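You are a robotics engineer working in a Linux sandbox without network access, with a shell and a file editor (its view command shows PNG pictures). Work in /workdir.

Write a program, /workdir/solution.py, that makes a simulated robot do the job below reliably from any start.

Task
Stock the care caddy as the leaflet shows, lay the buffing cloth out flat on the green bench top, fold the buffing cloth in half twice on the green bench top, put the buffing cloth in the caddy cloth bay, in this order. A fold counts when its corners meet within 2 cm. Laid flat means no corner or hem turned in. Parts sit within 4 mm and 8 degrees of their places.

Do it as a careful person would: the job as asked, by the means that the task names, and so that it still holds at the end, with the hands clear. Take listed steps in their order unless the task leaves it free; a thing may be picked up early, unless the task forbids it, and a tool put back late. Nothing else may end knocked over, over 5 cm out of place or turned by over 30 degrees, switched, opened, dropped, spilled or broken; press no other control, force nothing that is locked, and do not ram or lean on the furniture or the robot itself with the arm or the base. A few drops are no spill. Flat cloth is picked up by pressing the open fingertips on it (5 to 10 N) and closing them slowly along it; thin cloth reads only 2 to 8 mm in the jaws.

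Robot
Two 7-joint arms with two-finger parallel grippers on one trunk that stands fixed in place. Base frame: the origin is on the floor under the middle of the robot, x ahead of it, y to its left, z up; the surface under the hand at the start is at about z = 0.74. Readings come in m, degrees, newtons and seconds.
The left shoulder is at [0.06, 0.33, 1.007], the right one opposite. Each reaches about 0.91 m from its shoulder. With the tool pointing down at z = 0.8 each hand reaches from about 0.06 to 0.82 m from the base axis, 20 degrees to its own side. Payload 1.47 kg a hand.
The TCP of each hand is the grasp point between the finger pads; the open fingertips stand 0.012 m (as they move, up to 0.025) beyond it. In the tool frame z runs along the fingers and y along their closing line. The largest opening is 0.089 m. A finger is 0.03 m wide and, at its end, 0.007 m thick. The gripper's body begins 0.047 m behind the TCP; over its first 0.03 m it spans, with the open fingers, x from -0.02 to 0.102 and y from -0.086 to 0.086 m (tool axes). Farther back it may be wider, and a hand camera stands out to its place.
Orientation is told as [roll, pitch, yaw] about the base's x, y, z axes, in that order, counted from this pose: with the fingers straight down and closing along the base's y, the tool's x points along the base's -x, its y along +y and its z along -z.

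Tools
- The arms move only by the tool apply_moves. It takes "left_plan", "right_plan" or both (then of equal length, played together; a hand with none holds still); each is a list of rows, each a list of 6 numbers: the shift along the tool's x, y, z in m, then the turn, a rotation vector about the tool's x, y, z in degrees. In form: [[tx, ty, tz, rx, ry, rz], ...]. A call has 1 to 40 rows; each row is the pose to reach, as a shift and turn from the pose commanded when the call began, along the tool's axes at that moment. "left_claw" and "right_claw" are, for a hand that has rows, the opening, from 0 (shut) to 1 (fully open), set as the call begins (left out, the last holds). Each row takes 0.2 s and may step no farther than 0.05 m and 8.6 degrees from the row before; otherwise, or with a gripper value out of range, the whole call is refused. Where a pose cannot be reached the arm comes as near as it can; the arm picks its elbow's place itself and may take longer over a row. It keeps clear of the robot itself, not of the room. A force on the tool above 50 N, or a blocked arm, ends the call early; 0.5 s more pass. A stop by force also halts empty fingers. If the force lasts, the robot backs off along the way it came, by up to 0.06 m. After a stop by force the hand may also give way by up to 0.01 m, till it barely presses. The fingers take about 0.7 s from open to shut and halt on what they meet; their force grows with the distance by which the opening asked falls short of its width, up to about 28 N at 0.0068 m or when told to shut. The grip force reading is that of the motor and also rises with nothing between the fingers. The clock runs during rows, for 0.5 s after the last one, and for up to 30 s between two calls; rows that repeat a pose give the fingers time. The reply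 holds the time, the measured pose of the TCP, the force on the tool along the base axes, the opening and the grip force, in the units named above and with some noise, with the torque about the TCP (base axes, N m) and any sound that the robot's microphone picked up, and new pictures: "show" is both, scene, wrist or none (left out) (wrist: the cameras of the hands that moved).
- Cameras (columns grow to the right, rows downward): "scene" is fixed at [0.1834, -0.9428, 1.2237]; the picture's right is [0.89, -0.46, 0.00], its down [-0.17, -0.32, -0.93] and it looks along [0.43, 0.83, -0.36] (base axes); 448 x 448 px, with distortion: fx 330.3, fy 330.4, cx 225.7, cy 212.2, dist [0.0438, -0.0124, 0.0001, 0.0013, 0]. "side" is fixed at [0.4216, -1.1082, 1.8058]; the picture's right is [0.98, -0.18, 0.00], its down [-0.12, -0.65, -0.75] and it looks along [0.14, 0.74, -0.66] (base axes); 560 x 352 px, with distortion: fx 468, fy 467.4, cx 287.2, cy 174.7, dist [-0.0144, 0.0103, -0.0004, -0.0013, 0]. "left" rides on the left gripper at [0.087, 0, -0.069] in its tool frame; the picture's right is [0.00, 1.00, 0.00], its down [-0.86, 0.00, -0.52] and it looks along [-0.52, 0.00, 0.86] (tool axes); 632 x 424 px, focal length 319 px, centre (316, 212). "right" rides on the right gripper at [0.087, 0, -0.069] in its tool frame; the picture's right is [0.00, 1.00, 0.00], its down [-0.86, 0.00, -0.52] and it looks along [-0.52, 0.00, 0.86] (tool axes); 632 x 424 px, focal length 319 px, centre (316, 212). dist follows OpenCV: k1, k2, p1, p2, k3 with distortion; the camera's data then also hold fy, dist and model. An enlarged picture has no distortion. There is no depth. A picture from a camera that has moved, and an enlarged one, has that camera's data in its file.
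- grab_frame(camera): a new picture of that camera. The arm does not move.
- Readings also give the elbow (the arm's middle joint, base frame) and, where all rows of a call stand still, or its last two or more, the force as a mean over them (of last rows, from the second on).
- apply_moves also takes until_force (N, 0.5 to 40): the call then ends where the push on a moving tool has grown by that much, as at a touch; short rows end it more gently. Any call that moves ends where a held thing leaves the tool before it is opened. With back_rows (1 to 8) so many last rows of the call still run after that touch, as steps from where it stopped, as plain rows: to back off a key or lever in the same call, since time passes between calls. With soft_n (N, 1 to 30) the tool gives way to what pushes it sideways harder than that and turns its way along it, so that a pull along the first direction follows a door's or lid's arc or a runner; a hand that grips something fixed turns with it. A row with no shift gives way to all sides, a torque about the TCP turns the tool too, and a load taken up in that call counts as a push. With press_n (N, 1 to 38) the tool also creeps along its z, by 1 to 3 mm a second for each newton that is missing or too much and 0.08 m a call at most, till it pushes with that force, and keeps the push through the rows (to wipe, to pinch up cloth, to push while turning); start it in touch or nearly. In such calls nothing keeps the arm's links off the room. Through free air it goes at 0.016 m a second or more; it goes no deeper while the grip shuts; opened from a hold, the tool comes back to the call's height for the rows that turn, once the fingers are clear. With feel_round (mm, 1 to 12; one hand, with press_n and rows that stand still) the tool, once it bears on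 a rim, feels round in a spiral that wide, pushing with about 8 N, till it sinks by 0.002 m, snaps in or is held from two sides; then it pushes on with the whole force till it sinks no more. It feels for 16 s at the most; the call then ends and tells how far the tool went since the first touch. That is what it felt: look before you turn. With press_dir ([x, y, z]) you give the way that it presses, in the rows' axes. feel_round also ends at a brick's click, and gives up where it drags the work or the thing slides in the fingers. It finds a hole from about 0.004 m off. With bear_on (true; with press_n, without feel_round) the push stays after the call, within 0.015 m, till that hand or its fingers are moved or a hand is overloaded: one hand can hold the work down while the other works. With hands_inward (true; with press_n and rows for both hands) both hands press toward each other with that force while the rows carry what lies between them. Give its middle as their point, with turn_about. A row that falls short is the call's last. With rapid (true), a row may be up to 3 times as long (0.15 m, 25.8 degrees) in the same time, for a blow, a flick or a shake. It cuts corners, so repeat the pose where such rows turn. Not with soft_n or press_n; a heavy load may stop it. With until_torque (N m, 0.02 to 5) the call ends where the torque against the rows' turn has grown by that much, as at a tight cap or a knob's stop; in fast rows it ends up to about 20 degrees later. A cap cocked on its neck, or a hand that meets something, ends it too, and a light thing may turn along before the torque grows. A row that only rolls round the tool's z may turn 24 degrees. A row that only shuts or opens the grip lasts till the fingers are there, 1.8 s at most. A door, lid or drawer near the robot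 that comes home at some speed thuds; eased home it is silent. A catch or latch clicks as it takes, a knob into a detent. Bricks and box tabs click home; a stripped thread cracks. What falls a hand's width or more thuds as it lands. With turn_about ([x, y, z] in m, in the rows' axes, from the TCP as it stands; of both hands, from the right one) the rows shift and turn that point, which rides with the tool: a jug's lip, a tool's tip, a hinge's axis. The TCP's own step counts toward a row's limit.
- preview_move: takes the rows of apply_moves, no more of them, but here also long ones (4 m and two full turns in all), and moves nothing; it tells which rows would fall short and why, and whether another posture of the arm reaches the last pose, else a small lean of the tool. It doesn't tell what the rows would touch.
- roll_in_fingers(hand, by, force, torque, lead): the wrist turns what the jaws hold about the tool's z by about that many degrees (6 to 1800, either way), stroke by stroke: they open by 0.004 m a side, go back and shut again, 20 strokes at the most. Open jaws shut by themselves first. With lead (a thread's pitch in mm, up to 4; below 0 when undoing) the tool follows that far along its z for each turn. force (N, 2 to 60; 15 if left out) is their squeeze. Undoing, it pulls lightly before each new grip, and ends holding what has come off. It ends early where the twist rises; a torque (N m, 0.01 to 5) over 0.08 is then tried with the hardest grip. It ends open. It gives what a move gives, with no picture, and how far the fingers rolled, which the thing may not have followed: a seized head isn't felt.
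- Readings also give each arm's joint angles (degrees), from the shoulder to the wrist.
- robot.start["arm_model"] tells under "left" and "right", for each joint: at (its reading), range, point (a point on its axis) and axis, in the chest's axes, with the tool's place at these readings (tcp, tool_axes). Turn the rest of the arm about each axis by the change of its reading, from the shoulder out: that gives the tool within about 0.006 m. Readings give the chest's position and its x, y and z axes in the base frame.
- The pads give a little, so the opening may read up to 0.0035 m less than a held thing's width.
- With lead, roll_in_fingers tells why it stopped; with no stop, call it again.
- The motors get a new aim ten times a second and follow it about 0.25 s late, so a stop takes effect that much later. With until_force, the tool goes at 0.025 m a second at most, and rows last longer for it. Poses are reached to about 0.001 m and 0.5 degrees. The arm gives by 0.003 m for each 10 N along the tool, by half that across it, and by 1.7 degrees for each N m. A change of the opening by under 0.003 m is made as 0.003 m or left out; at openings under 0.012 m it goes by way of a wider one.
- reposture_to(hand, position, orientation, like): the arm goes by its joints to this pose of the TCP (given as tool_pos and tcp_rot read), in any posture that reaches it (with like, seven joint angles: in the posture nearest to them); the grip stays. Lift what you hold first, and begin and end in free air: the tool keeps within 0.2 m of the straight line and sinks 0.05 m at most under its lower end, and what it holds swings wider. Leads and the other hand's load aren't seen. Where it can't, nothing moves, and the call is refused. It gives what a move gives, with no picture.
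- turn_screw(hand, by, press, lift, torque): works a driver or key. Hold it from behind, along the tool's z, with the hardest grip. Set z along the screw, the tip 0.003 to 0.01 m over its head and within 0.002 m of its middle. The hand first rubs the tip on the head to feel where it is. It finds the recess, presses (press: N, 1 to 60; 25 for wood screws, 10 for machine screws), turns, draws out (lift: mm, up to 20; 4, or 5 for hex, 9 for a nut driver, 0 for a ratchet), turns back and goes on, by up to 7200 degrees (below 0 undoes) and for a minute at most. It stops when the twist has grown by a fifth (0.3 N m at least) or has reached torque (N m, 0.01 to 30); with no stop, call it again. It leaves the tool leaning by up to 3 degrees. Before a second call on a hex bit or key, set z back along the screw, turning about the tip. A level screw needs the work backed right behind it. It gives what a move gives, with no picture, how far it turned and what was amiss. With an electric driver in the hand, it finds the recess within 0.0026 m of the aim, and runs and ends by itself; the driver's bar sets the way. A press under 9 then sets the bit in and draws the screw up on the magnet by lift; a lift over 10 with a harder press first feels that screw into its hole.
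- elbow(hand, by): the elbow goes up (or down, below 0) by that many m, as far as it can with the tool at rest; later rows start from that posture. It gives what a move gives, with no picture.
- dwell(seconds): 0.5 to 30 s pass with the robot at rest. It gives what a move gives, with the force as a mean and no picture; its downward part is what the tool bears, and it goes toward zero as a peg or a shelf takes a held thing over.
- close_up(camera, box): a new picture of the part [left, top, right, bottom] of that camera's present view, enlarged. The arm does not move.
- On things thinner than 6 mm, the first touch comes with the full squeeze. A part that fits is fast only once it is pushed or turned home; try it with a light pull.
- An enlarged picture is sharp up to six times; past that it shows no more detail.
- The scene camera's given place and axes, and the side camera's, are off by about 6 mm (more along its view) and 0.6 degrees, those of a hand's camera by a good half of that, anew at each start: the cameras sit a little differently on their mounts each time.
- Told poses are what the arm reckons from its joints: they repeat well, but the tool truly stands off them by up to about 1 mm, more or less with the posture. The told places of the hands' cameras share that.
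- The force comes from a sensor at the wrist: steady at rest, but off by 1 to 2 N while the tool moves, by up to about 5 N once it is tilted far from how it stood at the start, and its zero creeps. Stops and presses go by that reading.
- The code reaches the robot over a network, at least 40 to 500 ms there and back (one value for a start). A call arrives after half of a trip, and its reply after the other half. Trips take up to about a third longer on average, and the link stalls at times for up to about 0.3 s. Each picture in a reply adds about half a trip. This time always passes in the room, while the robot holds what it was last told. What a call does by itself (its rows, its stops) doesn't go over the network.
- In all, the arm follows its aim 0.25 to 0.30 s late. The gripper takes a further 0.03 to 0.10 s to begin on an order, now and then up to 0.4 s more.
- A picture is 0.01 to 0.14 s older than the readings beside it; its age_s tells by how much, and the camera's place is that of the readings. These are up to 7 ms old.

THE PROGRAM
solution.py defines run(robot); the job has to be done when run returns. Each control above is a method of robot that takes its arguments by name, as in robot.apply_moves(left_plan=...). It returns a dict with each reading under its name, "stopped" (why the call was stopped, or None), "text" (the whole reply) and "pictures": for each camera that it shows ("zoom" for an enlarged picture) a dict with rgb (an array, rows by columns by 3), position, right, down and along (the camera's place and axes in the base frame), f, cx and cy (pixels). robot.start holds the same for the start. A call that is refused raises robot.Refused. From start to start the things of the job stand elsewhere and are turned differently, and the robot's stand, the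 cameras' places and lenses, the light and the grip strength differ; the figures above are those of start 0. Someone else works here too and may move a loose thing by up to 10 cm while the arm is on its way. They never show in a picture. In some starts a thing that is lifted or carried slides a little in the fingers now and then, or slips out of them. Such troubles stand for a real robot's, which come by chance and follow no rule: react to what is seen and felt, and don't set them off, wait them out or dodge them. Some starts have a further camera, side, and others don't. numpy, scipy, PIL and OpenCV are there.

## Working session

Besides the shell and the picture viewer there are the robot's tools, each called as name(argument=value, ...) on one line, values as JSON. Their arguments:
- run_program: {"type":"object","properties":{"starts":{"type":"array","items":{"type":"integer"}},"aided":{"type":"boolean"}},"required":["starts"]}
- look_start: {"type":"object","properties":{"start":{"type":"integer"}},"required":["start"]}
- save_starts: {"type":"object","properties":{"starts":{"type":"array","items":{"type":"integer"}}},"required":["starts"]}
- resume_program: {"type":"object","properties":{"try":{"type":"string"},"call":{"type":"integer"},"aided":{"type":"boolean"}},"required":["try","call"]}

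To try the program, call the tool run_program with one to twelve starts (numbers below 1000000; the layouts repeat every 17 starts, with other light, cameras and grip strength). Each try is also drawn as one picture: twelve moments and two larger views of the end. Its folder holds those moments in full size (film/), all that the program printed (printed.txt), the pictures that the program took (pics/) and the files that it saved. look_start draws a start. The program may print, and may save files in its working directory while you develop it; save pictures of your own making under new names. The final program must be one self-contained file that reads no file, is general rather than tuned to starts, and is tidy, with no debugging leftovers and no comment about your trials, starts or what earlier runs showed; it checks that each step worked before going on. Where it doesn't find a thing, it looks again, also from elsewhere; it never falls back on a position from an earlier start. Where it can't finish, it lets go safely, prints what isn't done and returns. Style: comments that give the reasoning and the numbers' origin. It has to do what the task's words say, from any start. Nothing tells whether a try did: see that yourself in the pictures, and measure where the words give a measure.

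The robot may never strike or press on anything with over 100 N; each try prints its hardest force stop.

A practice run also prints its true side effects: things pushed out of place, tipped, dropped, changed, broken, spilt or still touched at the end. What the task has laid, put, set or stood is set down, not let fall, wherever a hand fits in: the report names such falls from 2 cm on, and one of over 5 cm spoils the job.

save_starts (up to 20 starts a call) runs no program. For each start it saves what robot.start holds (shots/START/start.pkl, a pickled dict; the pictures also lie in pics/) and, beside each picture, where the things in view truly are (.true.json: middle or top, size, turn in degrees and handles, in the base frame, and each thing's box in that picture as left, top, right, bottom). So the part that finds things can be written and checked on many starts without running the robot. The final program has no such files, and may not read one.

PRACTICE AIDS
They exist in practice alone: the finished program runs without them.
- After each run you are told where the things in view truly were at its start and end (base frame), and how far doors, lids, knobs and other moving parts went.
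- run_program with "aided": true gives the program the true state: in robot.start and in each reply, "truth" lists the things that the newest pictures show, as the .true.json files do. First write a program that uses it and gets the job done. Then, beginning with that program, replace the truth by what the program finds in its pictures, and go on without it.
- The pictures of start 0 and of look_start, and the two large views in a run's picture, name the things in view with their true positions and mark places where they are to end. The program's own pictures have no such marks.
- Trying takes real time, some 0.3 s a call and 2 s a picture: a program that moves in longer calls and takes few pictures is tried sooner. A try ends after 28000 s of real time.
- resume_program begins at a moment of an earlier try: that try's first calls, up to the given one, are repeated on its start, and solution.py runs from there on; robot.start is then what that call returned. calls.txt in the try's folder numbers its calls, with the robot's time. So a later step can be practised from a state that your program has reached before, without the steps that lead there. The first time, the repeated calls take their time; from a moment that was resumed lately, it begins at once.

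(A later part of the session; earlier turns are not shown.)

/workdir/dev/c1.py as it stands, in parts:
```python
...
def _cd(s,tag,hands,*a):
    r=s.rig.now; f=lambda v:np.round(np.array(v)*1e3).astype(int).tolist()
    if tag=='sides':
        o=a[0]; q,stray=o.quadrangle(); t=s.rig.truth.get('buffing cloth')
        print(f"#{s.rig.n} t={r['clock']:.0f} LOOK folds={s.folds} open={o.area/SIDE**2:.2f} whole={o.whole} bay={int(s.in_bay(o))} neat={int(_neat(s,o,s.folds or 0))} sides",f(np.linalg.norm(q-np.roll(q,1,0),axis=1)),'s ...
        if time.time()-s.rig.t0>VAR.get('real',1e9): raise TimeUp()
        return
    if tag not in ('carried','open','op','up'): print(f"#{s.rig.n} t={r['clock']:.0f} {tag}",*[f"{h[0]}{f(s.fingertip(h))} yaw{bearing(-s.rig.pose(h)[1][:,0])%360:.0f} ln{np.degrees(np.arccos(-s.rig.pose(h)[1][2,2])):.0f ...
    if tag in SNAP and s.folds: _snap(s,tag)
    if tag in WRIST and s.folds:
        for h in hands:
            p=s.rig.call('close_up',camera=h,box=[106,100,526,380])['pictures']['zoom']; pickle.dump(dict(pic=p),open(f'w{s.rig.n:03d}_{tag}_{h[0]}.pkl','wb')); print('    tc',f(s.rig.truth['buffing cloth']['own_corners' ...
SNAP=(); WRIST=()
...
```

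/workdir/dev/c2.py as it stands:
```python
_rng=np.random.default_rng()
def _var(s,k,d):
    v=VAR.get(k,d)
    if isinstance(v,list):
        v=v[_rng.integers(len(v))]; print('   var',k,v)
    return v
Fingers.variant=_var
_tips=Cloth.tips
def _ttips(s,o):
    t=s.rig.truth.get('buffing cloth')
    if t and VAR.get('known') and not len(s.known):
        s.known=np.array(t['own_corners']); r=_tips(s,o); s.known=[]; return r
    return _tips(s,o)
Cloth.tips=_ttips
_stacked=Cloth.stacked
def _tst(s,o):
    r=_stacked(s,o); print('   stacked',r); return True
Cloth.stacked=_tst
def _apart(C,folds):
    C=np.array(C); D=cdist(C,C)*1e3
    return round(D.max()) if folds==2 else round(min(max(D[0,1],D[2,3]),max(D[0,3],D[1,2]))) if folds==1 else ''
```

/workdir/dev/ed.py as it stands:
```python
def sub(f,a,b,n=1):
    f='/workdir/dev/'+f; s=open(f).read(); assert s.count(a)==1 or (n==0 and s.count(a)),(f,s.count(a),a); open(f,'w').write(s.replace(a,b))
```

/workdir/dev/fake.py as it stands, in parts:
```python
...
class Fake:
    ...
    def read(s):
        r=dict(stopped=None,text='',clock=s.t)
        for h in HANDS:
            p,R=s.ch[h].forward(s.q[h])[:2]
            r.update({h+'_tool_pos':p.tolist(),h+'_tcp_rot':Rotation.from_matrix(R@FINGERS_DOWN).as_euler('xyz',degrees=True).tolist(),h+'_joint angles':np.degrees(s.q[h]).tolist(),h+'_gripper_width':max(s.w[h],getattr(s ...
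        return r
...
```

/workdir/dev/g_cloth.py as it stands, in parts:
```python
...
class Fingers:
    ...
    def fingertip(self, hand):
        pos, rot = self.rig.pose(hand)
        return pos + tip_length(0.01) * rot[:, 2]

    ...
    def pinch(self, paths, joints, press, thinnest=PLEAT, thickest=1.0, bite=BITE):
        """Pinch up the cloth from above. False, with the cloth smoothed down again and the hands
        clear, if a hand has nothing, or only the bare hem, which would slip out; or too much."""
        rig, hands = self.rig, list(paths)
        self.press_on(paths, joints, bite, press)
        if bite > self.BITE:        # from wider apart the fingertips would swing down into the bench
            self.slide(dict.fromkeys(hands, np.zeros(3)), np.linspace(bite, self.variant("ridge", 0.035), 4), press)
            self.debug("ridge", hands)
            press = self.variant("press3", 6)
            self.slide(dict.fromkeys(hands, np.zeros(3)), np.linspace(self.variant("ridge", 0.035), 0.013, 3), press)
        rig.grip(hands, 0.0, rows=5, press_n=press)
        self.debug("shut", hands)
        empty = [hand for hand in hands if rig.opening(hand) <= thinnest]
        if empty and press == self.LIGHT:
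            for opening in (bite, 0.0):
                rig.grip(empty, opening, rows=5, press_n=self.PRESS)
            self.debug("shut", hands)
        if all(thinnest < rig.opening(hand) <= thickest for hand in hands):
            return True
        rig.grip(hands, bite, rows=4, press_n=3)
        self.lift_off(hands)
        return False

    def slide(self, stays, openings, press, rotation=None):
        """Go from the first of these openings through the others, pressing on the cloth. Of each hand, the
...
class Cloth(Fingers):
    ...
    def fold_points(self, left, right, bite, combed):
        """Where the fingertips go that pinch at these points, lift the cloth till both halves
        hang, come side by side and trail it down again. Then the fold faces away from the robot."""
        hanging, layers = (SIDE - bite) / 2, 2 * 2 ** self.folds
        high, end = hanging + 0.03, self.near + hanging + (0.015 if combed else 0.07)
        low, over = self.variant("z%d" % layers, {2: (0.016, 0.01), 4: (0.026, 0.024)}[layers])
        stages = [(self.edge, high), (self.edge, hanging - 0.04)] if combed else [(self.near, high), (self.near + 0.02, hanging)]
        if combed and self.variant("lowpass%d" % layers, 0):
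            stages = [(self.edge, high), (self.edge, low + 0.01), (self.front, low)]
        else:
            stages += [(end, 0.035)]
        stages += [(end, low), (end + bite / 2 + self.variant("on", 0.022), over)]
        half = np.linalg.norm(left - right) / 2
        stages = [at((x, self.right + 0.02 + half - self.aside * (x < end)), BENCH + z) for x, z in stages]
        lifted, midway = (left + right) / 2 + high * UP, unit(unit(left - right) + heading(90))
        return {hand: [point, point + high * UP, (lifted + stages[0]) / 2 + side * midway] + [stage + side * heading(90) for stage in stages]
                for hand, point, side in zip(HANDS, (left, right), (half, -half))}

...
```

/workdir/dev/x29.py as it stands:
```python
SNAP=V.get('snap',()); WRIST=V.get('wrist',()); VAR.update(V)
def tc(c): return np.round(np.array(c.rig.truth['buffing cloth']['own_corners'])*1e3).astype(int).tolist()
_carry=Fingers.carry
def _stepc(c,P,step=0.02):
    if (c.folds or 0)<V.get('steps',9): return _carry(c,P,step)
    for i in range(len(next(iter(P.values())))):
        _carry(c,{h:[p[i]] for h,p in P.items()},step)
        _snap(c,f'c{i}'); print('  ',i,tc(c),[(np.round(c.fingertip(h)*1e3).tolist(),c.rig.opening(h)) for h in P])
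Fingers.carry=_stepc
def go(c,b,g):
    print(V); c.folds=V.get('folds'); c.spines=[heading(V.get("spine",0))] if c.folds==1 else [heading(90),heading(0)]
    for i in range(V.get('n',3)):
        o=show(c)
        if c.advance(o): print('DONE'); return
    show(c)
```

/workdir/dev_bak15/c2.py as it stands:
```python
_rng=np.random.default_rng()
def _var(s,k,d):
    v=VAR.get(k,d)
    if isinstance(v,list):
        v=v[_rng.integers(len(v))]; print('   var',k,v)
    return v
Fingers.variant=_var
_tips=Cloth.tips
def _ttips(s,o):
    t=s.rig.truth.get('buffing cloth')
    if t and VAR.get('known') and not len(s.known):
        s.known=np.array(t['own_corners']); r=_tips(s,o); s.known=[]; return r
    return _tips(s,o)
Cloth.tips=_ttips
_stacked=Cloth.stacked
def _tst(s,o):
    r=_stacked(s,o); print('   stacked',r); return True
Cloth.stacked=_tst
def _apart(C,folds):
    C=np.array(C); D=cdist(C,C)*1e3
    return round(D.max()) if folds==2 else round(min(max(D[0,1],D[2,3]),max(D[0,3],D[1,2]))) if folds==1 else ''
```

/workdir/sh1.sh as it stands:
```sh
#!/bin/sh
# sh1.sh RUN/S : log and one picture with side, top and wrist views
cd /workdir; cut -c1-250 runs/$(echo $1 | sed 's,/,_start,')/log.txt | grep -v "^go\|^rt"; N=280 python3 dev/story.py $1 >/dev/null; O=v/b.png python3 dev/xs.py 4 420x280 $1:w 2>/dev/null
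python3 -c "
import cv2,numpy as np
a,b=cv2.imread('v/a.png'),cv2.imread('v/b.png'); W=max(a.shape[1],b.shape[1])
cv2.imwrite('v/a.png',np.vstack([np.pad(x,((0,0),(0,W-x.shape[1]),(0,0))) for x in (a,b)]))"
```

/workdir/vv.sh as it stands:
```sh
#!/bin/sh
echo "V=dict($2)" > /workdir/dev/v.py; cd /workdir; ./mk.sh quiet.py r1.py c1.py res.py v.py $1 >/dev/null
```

View /workdir/v/a.png

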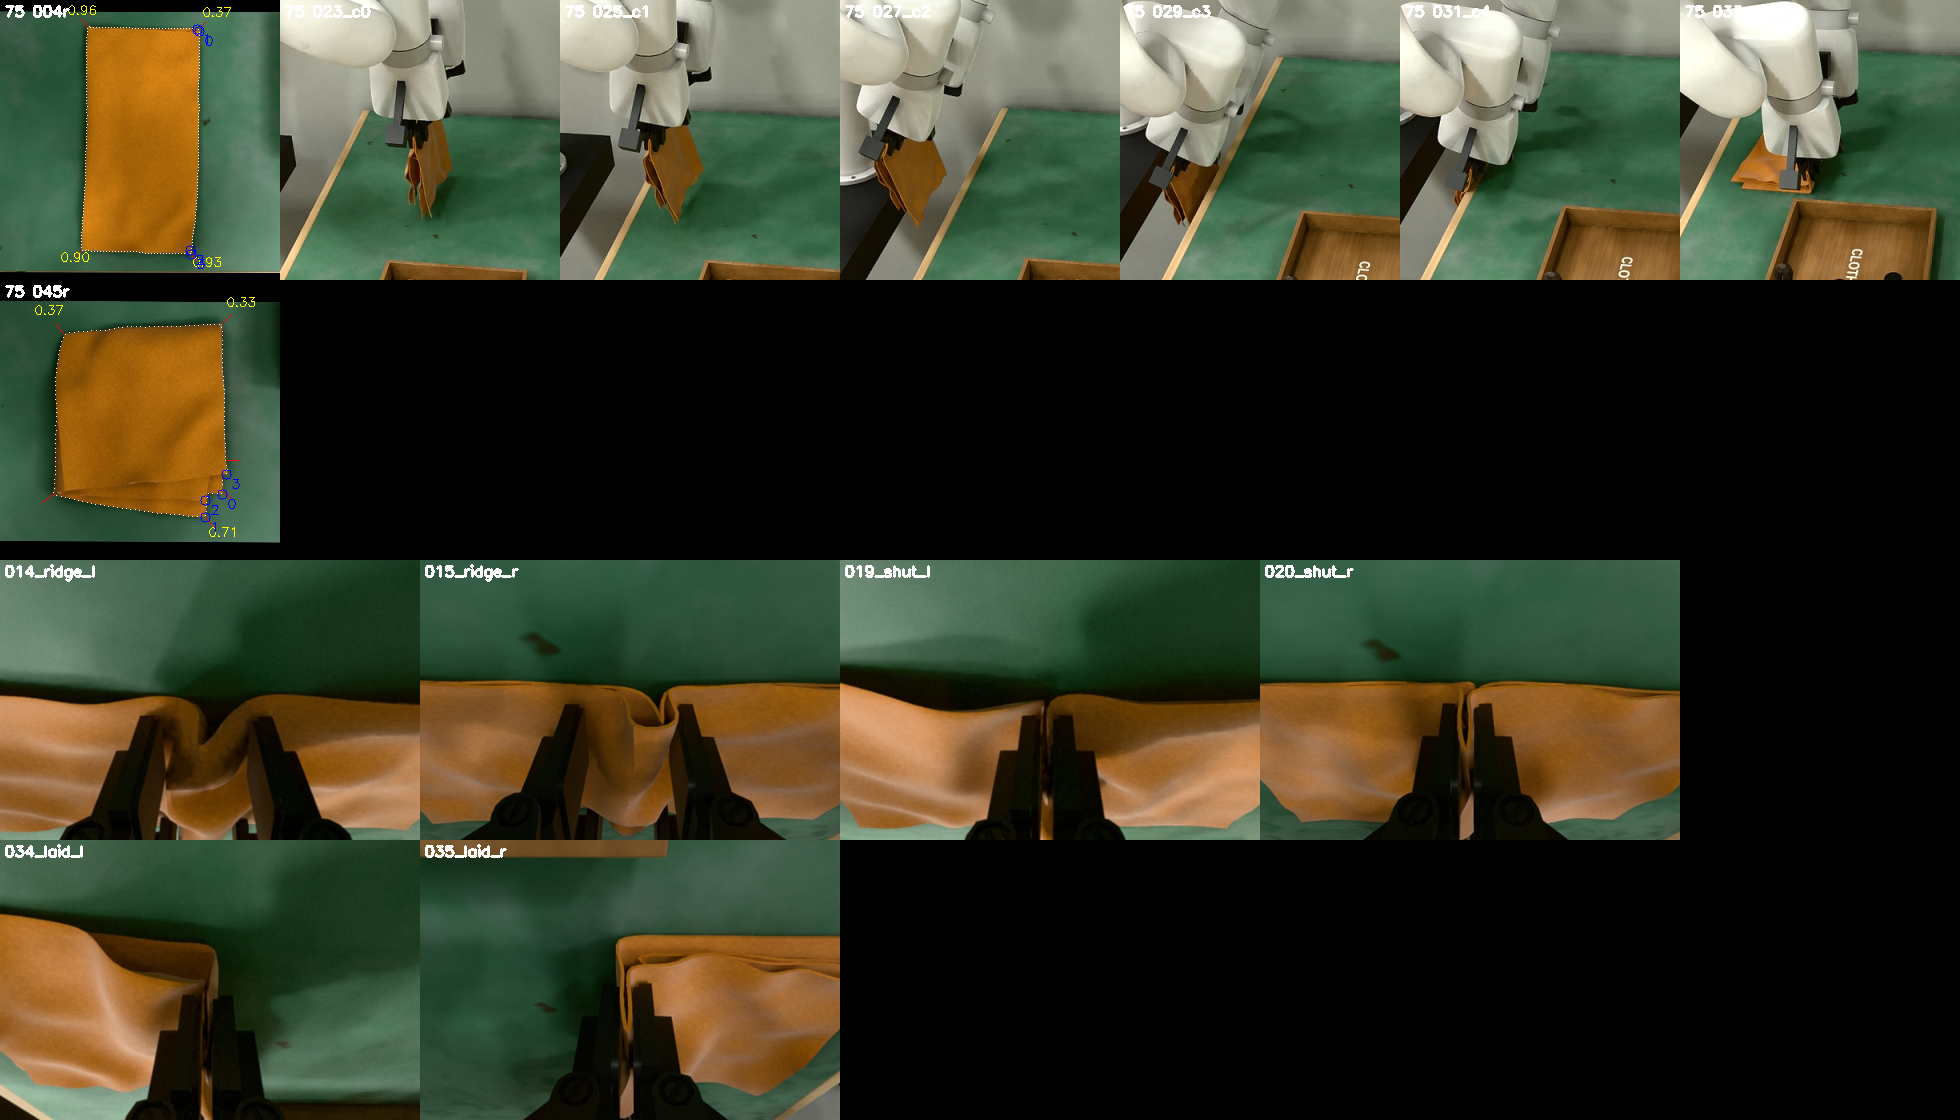

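```bash
cd /workdir; cat > /tmp/e.py <<'E'
exec(open('/workdir/dev/ed.py').read())
sub('g_cloth.py','''            stages = [(self.edge, high), (self.edge, low + 0.01), (self.front, low)]''','''            under = self.variant("lowpass%d" % layers, 0)
            stages = [(self.edge, high), (self.edge, under + 0.01), (self.front, under), (end - 0.03, under)]''')
E
python3 /tmp/e.py; ./vv.sh "x29.py c2.py" "truth=30,steps=3,n=1,folds=1,spine=90,wrist=('ridge','shut','laid'),press2=13,bite2=0.065,bias2=0.003,lowpass4=0.016,z4=(0.027,0.025),inset2=0.007,leans2=(13,16,20)"
```

```text
(no output)
```

resume_program(try="107_start75", call=257, aided=true)

```text
start 75: the program ran to its end; ended at 502 s after 34 calls; force stops 0; side effects: none; picture: runs/109_start75/film.png
truly, at the start (base frame, m): guitar polish bottle middle [0.365, -0.163, 0.796], turned -120.0 degrees; lemon oil bottle middle [0.333, -0.273, 0.789], turned 77.0 degrees; fret paste tin middle [0.32, 0.146, 0.753], turned -50.0 degrees; string cleaner stick middle [0.285, -0.28, 0.78], turned -107.0 degrees; fret eraser middle [0.343, -0.029, 0.754], turned 161.0 degrees; dusting brush middle [0.342, 0.026, 0.79], turned -79.0 degrees; buffing cloth middle [0.458, 0.246, 0.763], its own corners [[0.409, 0.25, 0.741], [0.428, 0.142, 0.741], [0.392, 0.236, 0.796], [0.547, 0.356, 0.741]], 23% lying open; green bench top top [0.678, 0.135, 0.74], turned 90.0 degrees; caddy cloth bay top [0.532, -0.036, 0.746], turned 90.0 degrees; care caddy middle [0.532, -0.102, 0.757], turned -90.0 degrees; care kit leaflet middle [0.841, -0.05, 0.873], turned -89.0 degrees
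truly, at the end (base frame, m): guitar polish bottle middle [0.598, -0.23, 0.804], turned -121.0 degrees; lemon oil bottle middle [0.598, -0.162, 0.797], turned 136.0 degrees; fret paste tin middle [0.531, -0.231, 0.775], turned 43.0 degrees; string cleaner stick middle [0.536, -0.161, 0.788], turned 173.0 degrees; fret eraser middle [0.467, -0.229, 0.774], turned 90.0 degrees; dusting brush middle [0.473, -0.16, 0.798], turned -80.0 degrees; buffing cloth middle [0.405, 0.197, 0.745], its own corners [[0.345, 0.126, 0.741], [0.32, 0.142, 0.742], [0.336, 0.128, 0.741], [0.336, 0.128, 0.749]], 26% lying open; green bench top top [0.678, 0.135, 0.74], turned 90.0 degrees; caddy cloth bay top [0.532, -0.036, 0.746], turned 90.0 degrees
```

```bash
cd /workdir; ./sh1.sh 109/75
```

```text
{'truth': 30, 'steps': 3, 'n': 1, 'folds': 1, 'spine': 90, 'wrist': ('ridge', 'shut', 'laid'), 'press2': 13, 'bite2': 0.065, 'bias2': 0.003, 'lowpass4': 0.016, 'z4': (0.027, 0.025), 'inset2': 0.007, 'leans2': (13, 16, 20)}
#4 t=456 LOOK folds=1 open=0.51 whole=True bay=0 neat=1 sides [149, 298, 149, 295] stray 6 mid [459, 261] truth [[603, 185, 746], [607, 187, 741], [313, 196, 741], [310, 195, 749]] 0.49 0.752 apart 9
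#4 t=456 again [1, 1, 13]
#13 t=473 ridge l[459, 318, 744] yaw269 ln13 sw-42 F[-0.3, 0.4, 13.5] w35.3 r[459, 209, 744] yaw89 ln13 sw1 F[1.2, -0.3, 13.9] w35.3
    tc [[593, 190, 746], [597, 191, 741], [334, 193, 741], [331, 193, 748]]
    tc [[593, 190, 746], [597, 191, 741], [334, 193, 741], [331, 193, 748]]
#18 t=479 shut l[458, 318, 745] yaw269 ln13 sw-42 F[0.0, -1.3, 5.6] w3.4 r[456, 206, 745] yaw89 ln13 sw1 F[-0.2, 0.9, 5.4] w4.2
    tc [[575, 191, 746], [581, 193, 741], [343, 193, 741], [341, 193, 749]]
    tc [[575, 191, 746], [581, 193, 741], [343, 193, 741], [341, 193, 749]]
#22 t=486 laid l[440, 259, 771] yaw270 ln13 sw-51 F[-0.1, -0.7, 0.0] w3.4 r[442, 144, 769] yaw90 ln13 sw3 F[0.6, 1.0, -0.1] w3.4
    tc [[345, 126, 741], [320, 142, 742], [336, 129, 741], [334, 129, 749]]
    tc [[345, 126, 741], [320, 142, 742], [336, 129, 741], [334, 129, 749]]
#34 t=501 LOOK folds=2 open=0.26 whole=True bay=0 neat=1 sides [151, 160, 144, 146] stray 16 mid [405, 198] truth [[345, 126, 741], [320, 142, 742], [336, 128, 741], [336, 128, 749]] 0.26 0.767 apart 30
```

View /workdir/v/a.png

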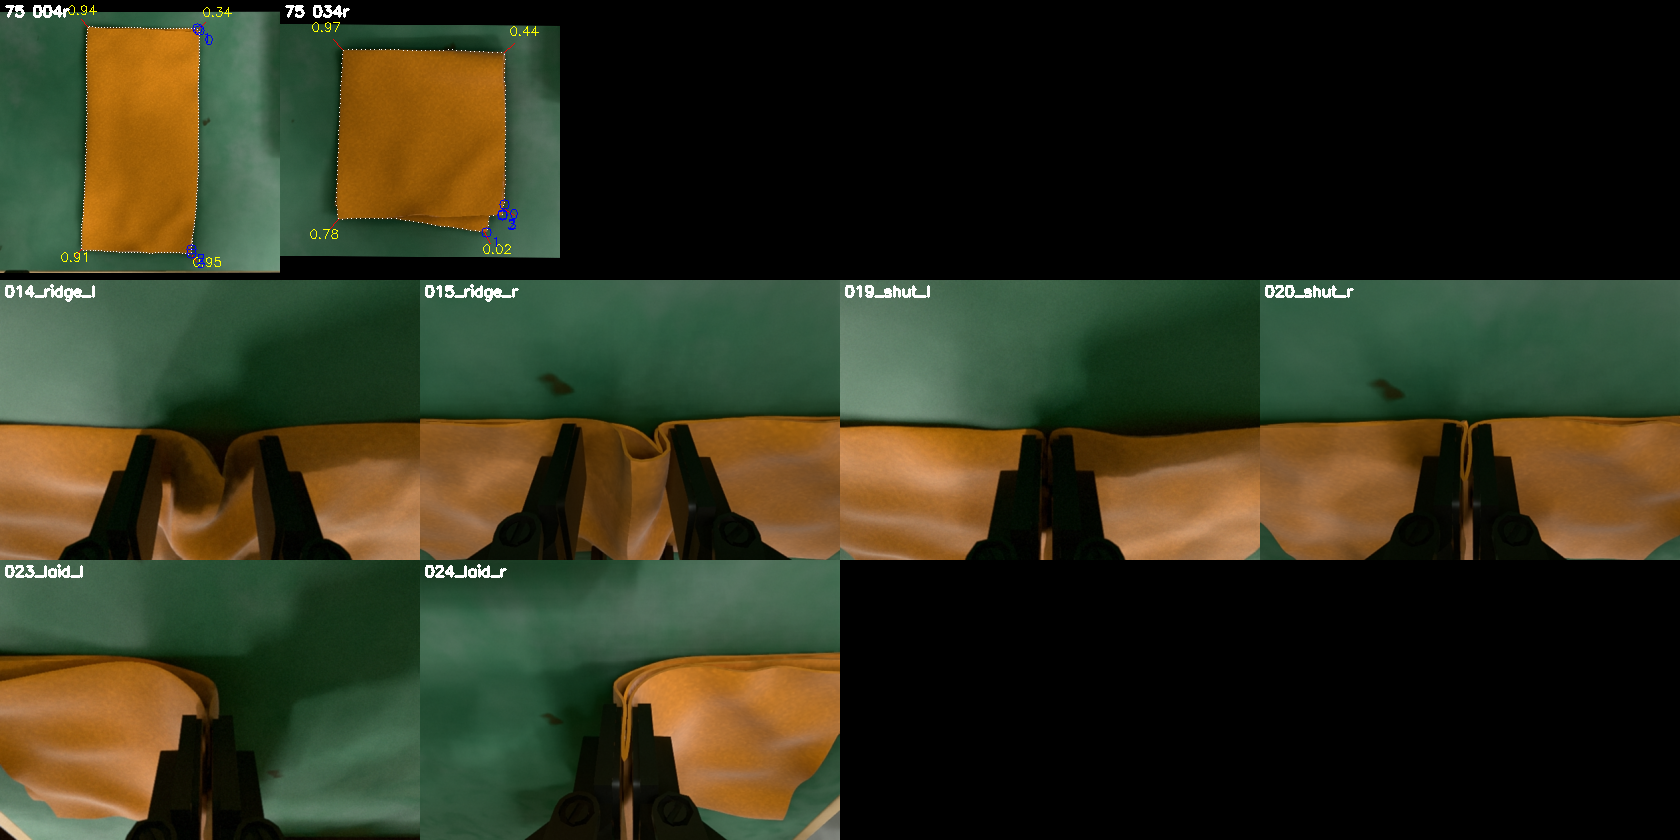

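```bash
cd /workdir; cat > /tmp/e.py <<'E'
exec(open('/workdir/dev/ed.py').read())
sub('g_cloth.py','''            self.slide(dict.fromkeys(hands, np.zeros(3)), np.linspace(bite, self.variant("ridge", 0.035), 4), press)
            self.debug("ridge", hands)
''','''            for hand in sorted(hands, key=lambda hand: -self.fingertip(hand) @ self.spines[0]):
                self.slide({hand: np.zeros(3)}, self.variant("ridges", (bite, bite - 0.004, bite - 0.009, bite - 0.018, 0.035)), press)
                self.debug("ridge", hands)
''')
E
python3 /tmp/e.py; ./vv.sh "x29.py c2.py" "truth=30,steps=3,n=1,folds=1,spine=90,wrist=('ridge','shut','laid'),press2=13,bite2=0.065,bias2=0.003,lowpass4=0.016,z4=(0.027,0.025),inset2=0.007,leans2=(13,16,20)"
```

```text
(no output)
```

resume_program(try="107_start75", call=257, aided=true)

```text
start 75: the program ran to its end; ended at 523 s after 41 calls; force stops 0; side effects: none; picture: runs/110_start75/film.png
truly, at the start (base frame, m): guitar polish bottle middle [0.365, -0.163, 0.796], turned -120.0 degrees; lemon oil bottle middle [0.333, -0.273, 0.789], turned 77.0 degrees; fret paste tin middle [0.32, 0.146, 0.753], turned -50.0 degrees; string cleaner stick middle [0.285, -0.28, 0.78], turned -107.0 degrees; fret eraser middle [0.343, -0.029, 0.754], turned 161.0 degrees; dusting brush middle [0.342, 0.026, 0.79], turned -79.0 degrees; buffing cloth middle [0.458, 0.246, 0.763], its own corners [[0.409, 0.25, 0.741], [0.428, 0.142, 0.741], [0.392, 0.236, 0.796], [0.547, 0.356, 0.741]], 23% lying open; green bench top top [0.678, 0.135, 0.74], turned 90.0 degrees; caddy cloth bay top [0.532, -0.036, 0.746], turned 90.0 degrees; care caddy middle [0.532, -0.102, 0.757], turned -90.0 degrees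; care kit leaflet middle [0.841, -0.05, 0.873], turned -89.0 degrees
truly, at the end (base frame, m): guitar polish bottle middle [0.598, -0.23, 0.804], turned -121.0 degrees; lemon oil bottle middle [0.598, -0.162, 0.797], turned 136.0 degrees; fret paste tin middle [0.531, -0.231, 0.775], turned 43.0 degrees; string cleaner stick middle [0.536, -0.161, 0.788], turned 173.0 degrees; fret eraser middle [0.467, -0.229, 0.774], turned 90.0 degrees; dusting brush middle [0.473, -0.16, 0.798], turned -80.0 degrees; buffing cloth middle [0.404, 0.198, 0.744], its own corners [[0.345, 0.125, 0.741], [0.32, 0.141, 0.741], [0.336, 0.127, 0.741], [0.335, 0.126, 0.748]], 27% lying open; green bench top top [0.678, 0.135, 0.74], turned 90.0 degrees; caddy cloth bay top [0.532, -0.036, 0.746], turned 90.0 degrees
```

```bash
cd /workdir; ./sh1.sh 110/75
```

```text
{'truth': 30, 'steps': 3, 'n': 1, 'folds': 1, 'spine': 90, 'wrist': ('ridge', 'shut', 'laid'), 'press2': 13, 'bite2': 0.065, 'bias2': 0.003, 'lowpass4': 0.016, 'z4': (0.027, 0.025), 'inset2': 0.007, 'leans2': (13, 16, 20)}
#4 t=456 LOOK folds=1 open=0.51 whole=True bay=0 neat=1 sides [149, 298, 149, 295] stray 6 mid [459, 261] truth [[603, 185, 746], [607, 187, 741], [313, 196, 741], [310, 195, 749]] 0.49 0.752 apart 9
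#4 t=456 again [1, 1, 13]
#14 t=474 ridge l[460, 318, 744] yaw269 ln13 sw-43 F[-0.1, 0.1, 13.6] w36.1 r[457, 209, 739] yaw89 ln13 sw1 F[-0.7, -1.1, 11.5] w66.5
    tc [[605, 196, 746], [608, 197, 741], [318, 204, 741], [315, 204, 749]]
    tc [[605, 196, 746], [608, 197, 741], [318, 204, 741], [315, 204, 749]]
#20 t=481 ridge l[459, 318, 744] yaw269 ln13 sw-42 F[-0.3, 0.4, 13.3] w35.7 r[459, 210, 743] yaw89 ln13 sw1 F[0.7, -0.2, 14.5] w35.7
    tc [[586, 184, 746], [589, 185, 741], [337, 191, 741], [334, 190, 748]]
    tc [[586, 184, 746], [589, 185, 741], [337, 191, 741], [334, 190, 748]]
#25 t=500 shut l[458, 318, 744] yaw269 ln13 sw-42 F[0.5, -0.2, 4.5] w4.2 r[456, 206, 745] yaw89 ln13 sw1 F[0.1, -0.1, 6.9] w4.9
    tc [[576, 189, 746], [580, 191, 741], [342, 194, 741], [340, 194, 749]]
    tc [[576, 189, 746], [580, 191, 741], [342, 194, 741], [340, 194, 749]]
#29 t=507 laid l[440, 258, 770] yaw270 ln13 sw-50 F[-0.1, -0.1, 0.3] w4.2 r[440, 144, 770] yaw90 ln13 sw3 F[0.1, -0.2, -0.4] w4.6
    tc [[347, 125, 741], [321, 141, 741], [338, 128, 741], [336, 126, 749]]
    tc [[347, 125, 741], [321, 141, 741], [338, 128, 741], [336, 126, 749]]
#41 t=523 LOOK folds=2 open=0.26 whole=True bay=0 neat=0 sides [150, 162, 146, 146] stray 16 mid [405, 198] truth [[345, 125, 741], [320, 141, 741], [336, 127, 741], [335, 126, 748]] 0.27 0.758 apart 30
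```

View /workdir/v/a.png

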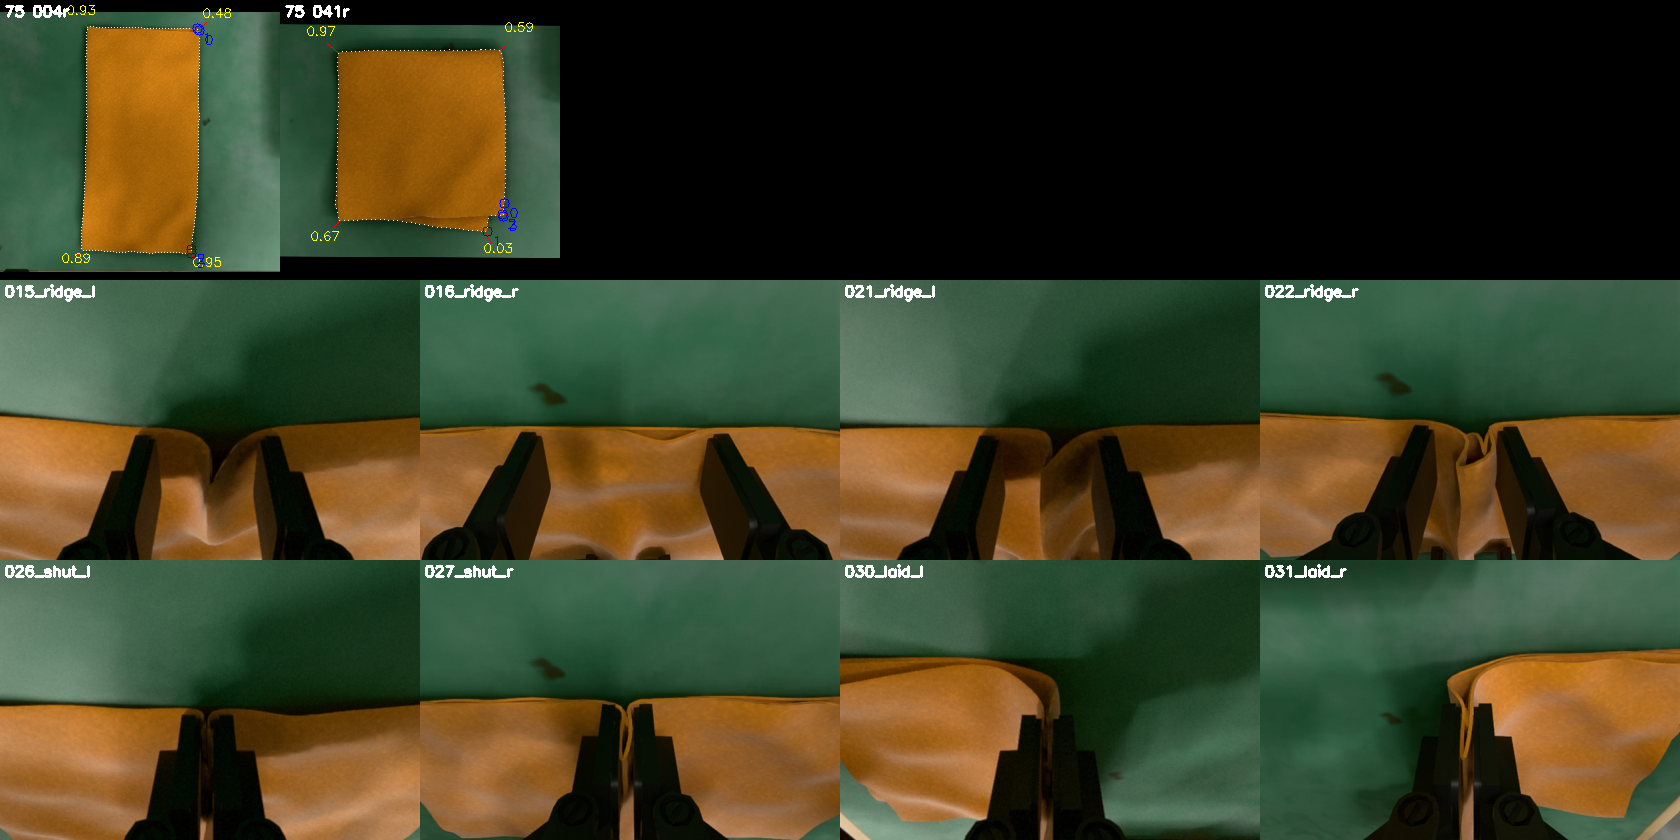

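```bash
cd /workdir; cat > /tmp/e.py <<'E'
exec(open('/workdir/dev/ed.py').read())
sub('g_cloth.py','''            for hand in sorted(hands, key=lambda hand: -self.fingertip(hand) @ self.spines[0]):
                self.slide({hand: np.zeros(3)}, self.variant("ridges", (bite, bite - 0.004, bite - 0.009, bite - 0.018, 0.035)), press)
                self.debug("ridge", hands)
''','''            self.slide(dict.fromkeys(hands, np.zeros(3)), (bite, bite - 0.004, bite - 0.011, 0.035), press)
            self.debug("ridge", hands)
''')
sub('c1.py','box=[106,100,526,380]','box=[211,190,421,330] if tag!="laid" else [106,100,526,380]')
E
python3 /tmp/e.py; ./vv.sh "x29.py c2.py" "truth=30,steps=3,n=1,folds=1,spine=90,wrist=('ridge','shut','laid'),press2=13,bite2=0.056,bias2=0.008,lowpass4=0.016,z4=(0.027,0.025),inset2=0.007,leans2=(13,16,20)"
```

```text
(no output)
```

resume_program(try="107_start75", call=257, aided=true)

```text
start 75: the program ran to its end; ended at 503 s after 34 calls; force stops 0; side effects: none; picture: runs/111_start75/film.png
truly, at the start (base frame, m): guitar polish bottle middle [0.365, -0.163, 0.796], turned -120.0 degrees; lemon oil bottle middle [0.333, -0.273, 0.789], turned 77.0 degrees; fret paste tin middle [0.32, 0.146, 0.753], turned -50.0 degrees; string cleaner stick middle [0.285, -0.28, 0.78], turned -107.0 degrees; fret eraser middle [0.343, -0.029, 0.754], turned 161.0 degrees; dusting brush middle [0.342, 0.026, 0.79], turned -79.0 degrees; buffing cloth middle [0.458, 0.246, 0.763], its own corners [[0.409, 0.25, 0.741], [0.428, 0.142, 0.741], [0.392, 0.236, 0.796], [0.547, 0.356, 0.741]], 23% lying open; green bench top top [0.678, 0.135, 0.74], turned 90.0 degrees; caddy cloth bay top [0.532, -0.036, 0.746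], turned 90.0 degrees; care caddy middle [0.532, -0.102, 0.757], turned -90.0 degrees; care kit leaflet middle [0.841, -0.05, 0.873], turned -89.0 degrees
truly, at the end (base frame, m): guitar polish bottle middle [0.598, -0.23, 0.804], turned -121.0 degrees; lemon oil bottle middle [0.598, -0.162, 0.797], turned 136.0 degrees; fret paste tin middle [0.531, -0.231, 0.775], turned 43.0 degrees; string cleaner stick middle [0.536, -0.161, 0.788], turned 173.0 degrees; fret eraser middle [0.467, -0.229, 0.774], turned 90.0 degrees; dusting brush middle [0.473, -0.16, 0.798], turned -80.0 degrees; buffing cloth middle [0.39, 0.213, 0.745], its own corners [[0.321, 0.134, 0.741], [0.284, 0.202, 0.741], [0.288, 0.197, 0.743], [0.339, 0.131, 0.743]], 30% lying open; green bench top top [0.678, 0.135, 0.74], turned 90.0 degrees; caddy cloth bay top [0.532, -0.036, 0.746], turned 90.0 degrees
```

```bash
cd /workdir; ./sh1.sh 111/75
```

```text
{'truth': 30, 'steps': 3, 'n': 1, 'folds': 1, 'spine': 90, 'wrist': ('ridge', 'shut', 'laid'), 'press2': 13, 'bite2': 0.056, 'bias2': 0.008, 'lowpass4': 0.016, 'z4': (0.027, 0.025), 'inset2': 0.007, 'leans2': (13, 16, 20)}
#4 t=456 LOOK folds=1 open=0.51 whole=True bay=0 neat=1 sides [149, 298, 149, 295] stray 6 mid [459, 261] truth [[603, 185, 746], [607, 187, 741], [313, 196, 741], [310, 195, 749]] 0.49 0.752 apart 9
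#4 t=456 again [1, 1, 13]
#13 t=473 ridge l[455, 318, 744] yaw269 ln13 sw-43 F[-0.3, 0.4, 13.1] w33.4 r[454, 211, 745] yaw89 ln13 sw1 F[0.4, -0.6, 13.7] w35.0
    tc [[597, 188, 746], [600, 189, 741], [327, 195, 741], [324, 194, 748]]
    tc [[597, 188, 746], [600, 189, 741], [327, 195, 741], [325, 194, 748]]
#18 t=480 shut l[453, 317, 744] yaw269 ln13 sw-42 F[0.3, -0.3, 7.0] w3.4 r[452, 208, 746] yaw89 ln13 sw0 F[0.1, 0.1, 6.6] w10.3
    tc [[585, 190, 746], [590, 193, 741], [334, 198, 741], [334, 196, 749]]
    tc [[585, 190, 746], [590, 193, 741], [334, 198, 741], [334, 196, 749]]
#22 t=487 laid l[445, 258, 770] yaw270 ln13 sw-52 F[0.0, -2.0, -0.1] w3.0 r[446, 144, 771] yaw90 ln13 sw3 F[0.5, 2.1, -0.2] w9.9
    tc [[321, 135, 741], [284, 202, 741], [288, 197, 743], [339, 131, 742]]
    tc [[321, 135, 741], [284, 202, 741], [289, 197, 743], [339, 131, 742]]
#34 t=503 LOOK folds=2 open=0.29 whole=True bay=0 neat=0 sides [176, 212, 145, 146] stray 59 mid [390, 208] truth [[321, 134, 741], [284, 202, 741], [288, 197, 743], [339, 131, 743]] 0.3 0.77 apart 90
```

View /workdir/v/a.png

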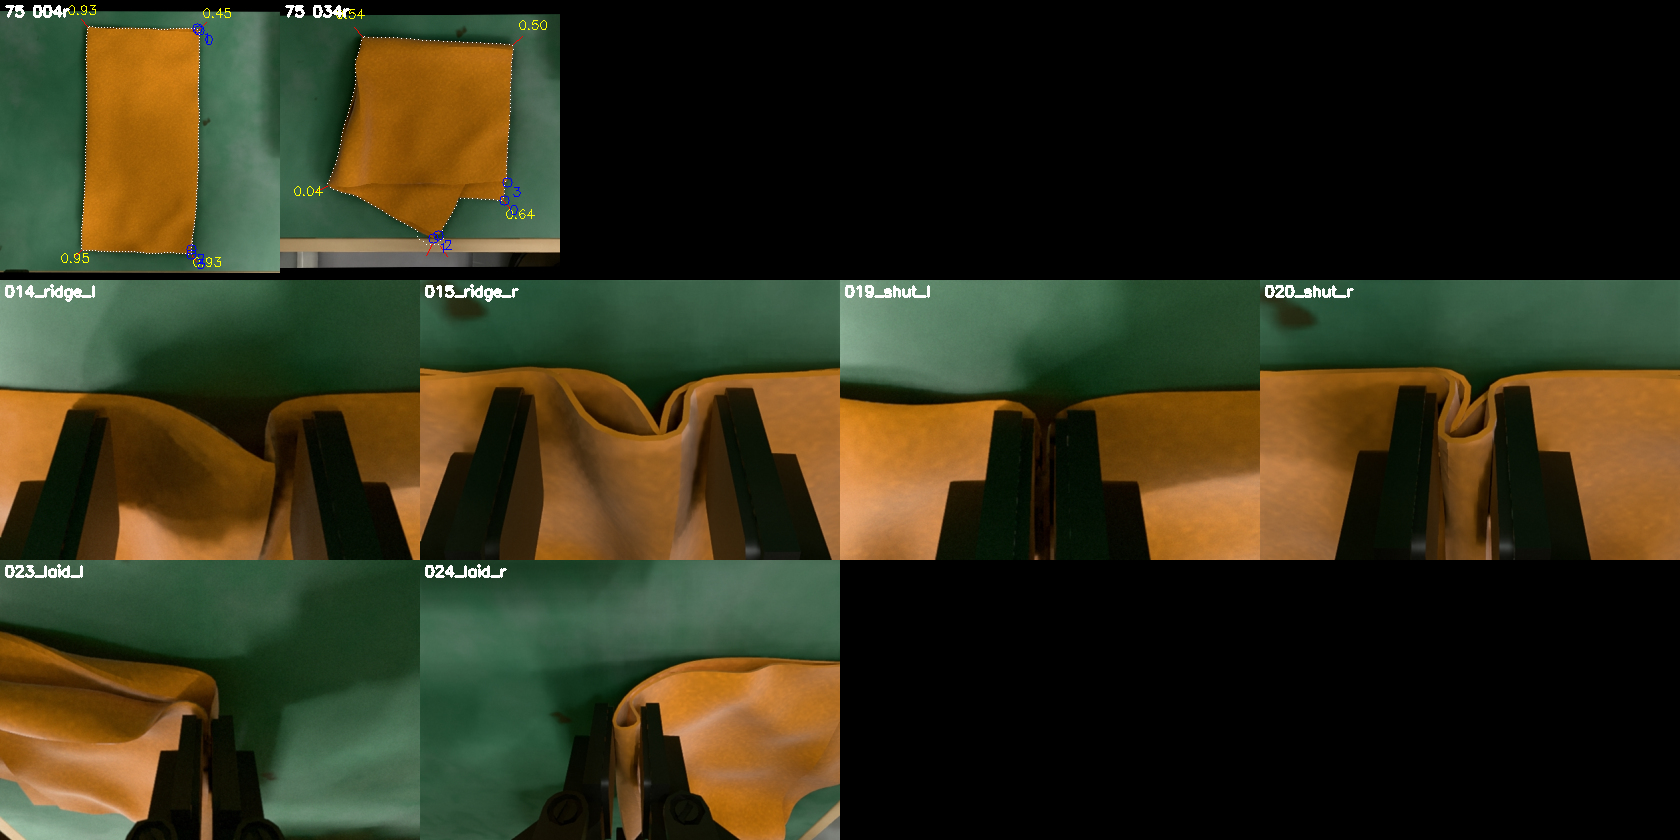

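```bash
cd /workdir; sed -i 's/(bite, bite - 0.004, bite - 0.011, 0.035), press)/(bite, bite - 0.004, bite - 0.011, bite - 0.02), press)/; s/np.linspace(self.variant("ridge", 0.035), 0.013, 3), press)/np.linspace(bite - 0.02, 0.013, 3), press)/' dev/g_cloth.py;  ./vv.sh "x29.py c2.py" "truth=30,steps=3,n=1,folds=1,spine=90,wrist=('ridge','shut','laid'),press2=14,bite2=0.048,bias2=0.003,lowpass4=0.016,z4=(0.027,0.025),inset2=0.007,leans2=(13,16,20)"
```

```text
(no output)
```

resume_program(try="107_start75", call=257, aided=true)

```text
start 75: the program ran to its end; ended at 507 s after 34 calls; force stops 0; side effects: none; picture: runs/112_start75/film.png
truly, at the start (base frame, m): guitar polish bottle middle [0.365, -0.163, 0.796], turned -120.0 degrees; lemon oil bottle middle [0.333, -0.273, 0.789], turned 77.0 degrees; fret paste tin middle [0.32, 0.146, 0.753], turned -50.0 degrees; string cleaner stick middle [0.285, -0.28, 0.78], turned -107.0 degrees; fret eraser middle [0.343, -0.029, 0.754], turned 161.0 degrees; dusting brush middle [0.342, 0.026, 0.79], turned -79.0 degrees; buffing cloth middle [0.458, 0.246, 0.763], its own corners [[0.409, 0.25, 0.741], [0.428, 0.142, 0.741], [0.392, 0.236, 0.796], [0.547, 0.356, 0.741]], 23% lying open; green bench top top [0.678, 0.135, 0.74], turned 90.0 degrees; caddy cloth bay top [0.532, -0.036, 0.746], turned 90.0 degrees; care caddy middle [0.532, -0.102, 0.757], turned -90.0 degrees; care kit leaflet middle [0.841, -0.05, 0.873], turned -89.0 degrees
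truly, at the end (base frame, m): guitar polish bottle middle [0.598, -0.23, 0.804], turned -121.0 degrees; lemon oil bottle middle [0.598, -0.162, 0.797], turned 136.0 degrees; fret paste tin middle [0.531, -0.231, 0.775], turned 43.0 degrees; string cleaner stick middle [0.536, -0.161, 0.788], turned 173.0 degrees; fret eraser middle [0.467, -0.229, 0.774], turned 90.0 degrees; dusting brush middle [0.473, -0.16, 0.798], turned -80.0 degrees; buffing cloth middle [0.398, 0.196, 0.744], its own corners [[0.334, 0.128, 0.741], [0.31, 0.145, 0.741], [0.339, 0.117, 0.741], [0.338, 0.116, 0.748]], 28% lying open; green bench top top [0.678, 0.135, 0.74], turned 90.0 degrees; caddy cloth bay top [0.532, -0.036, 0.746], turned 90.0 degrees
```

```bash
cd /workdir; ./sh1.sh 112/75
```

```text
{'truth': 30, 'steps': 3, 'n': 1, 'folds': 1, 'spine': 90, 'wrist': ('ridge', 'shut', 'laid'), 'press2': 14, 'bite2': 0.048, 'bias2': 0.003, 'lowpass4': 0.016, 'z4': (0.027, 0.025), 'inset2': 0.007, 'leans2': (13, 16, 20)}
#4 t=456 LOOK folds=1 open=0.51 whole=True bay=0 neat=1 sides [149, 298, 149, 295] stray 6 mid [459, 261] truth [[603, 185, 746], [607, 187, 741], [313, 196, 741], [310, 195, 749]] 0.49 0.752 apart 9
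#4 t=456 again [1, 1, 13]
#13 t=474 ridge l[460, 317, 745] yaw269 ln13 sw-43 F[-0.3, 0.1, 14.8] w26.2 r[458, 211, 745] yaw89 ln14 sw0 F[1.2, 0.6, 13.8] w25.1
    tc [[594, 186, 746], [597, 187, 741], [332, 193, 741], [329, 193, 748]]
    tc [[594, 186, 746], [597, 187, 741], [332, 193, 741], [329, 193, 748]]
#18 t=483 shut l[458, 317, 745] yaw269 ln13 sw-42 F[0.2, -0.4, 6.9] w4.6 r[455, 209, 748] yaw89 ln14 sw0 F[-0.7, 1.4, 6.1] w3.4
    tc [[587, 188, 746], [595, 192, 741], [340, 194, 741], [337, 194, 749]]
    tc [[587, 188, 746], [595, 192, 741], [340, 194, 741], [337, 194, 749]]
#22 t=491 laid l[449, 258, 770] yaw270 ln13 sw-51 F[-0.1, 0.0, -0.1] w4.2 r[449, 144, 769] yaw90 ln13 sw3 F[-0.1, -0.2, -0.6] w3.0
    tc [[335, 128, 741], [310, 144, 741], [339, 117, 741], [338, 116, 748]]
    tc [[335, 128, 741], [310, 144, 741], [339, 117, 741], [338, 116, 748]]
#34 t=506 LOOK folds=2 open=0.27 whole=True bay=0 neat=0 sides [143, 165, 173, 144] stray 29 mid [398, 196] truth [[334, 128, 741], [310, 145, 741], [339, 117, 741], [338, 116, 748]] 0.28 0.755 apart 41
```

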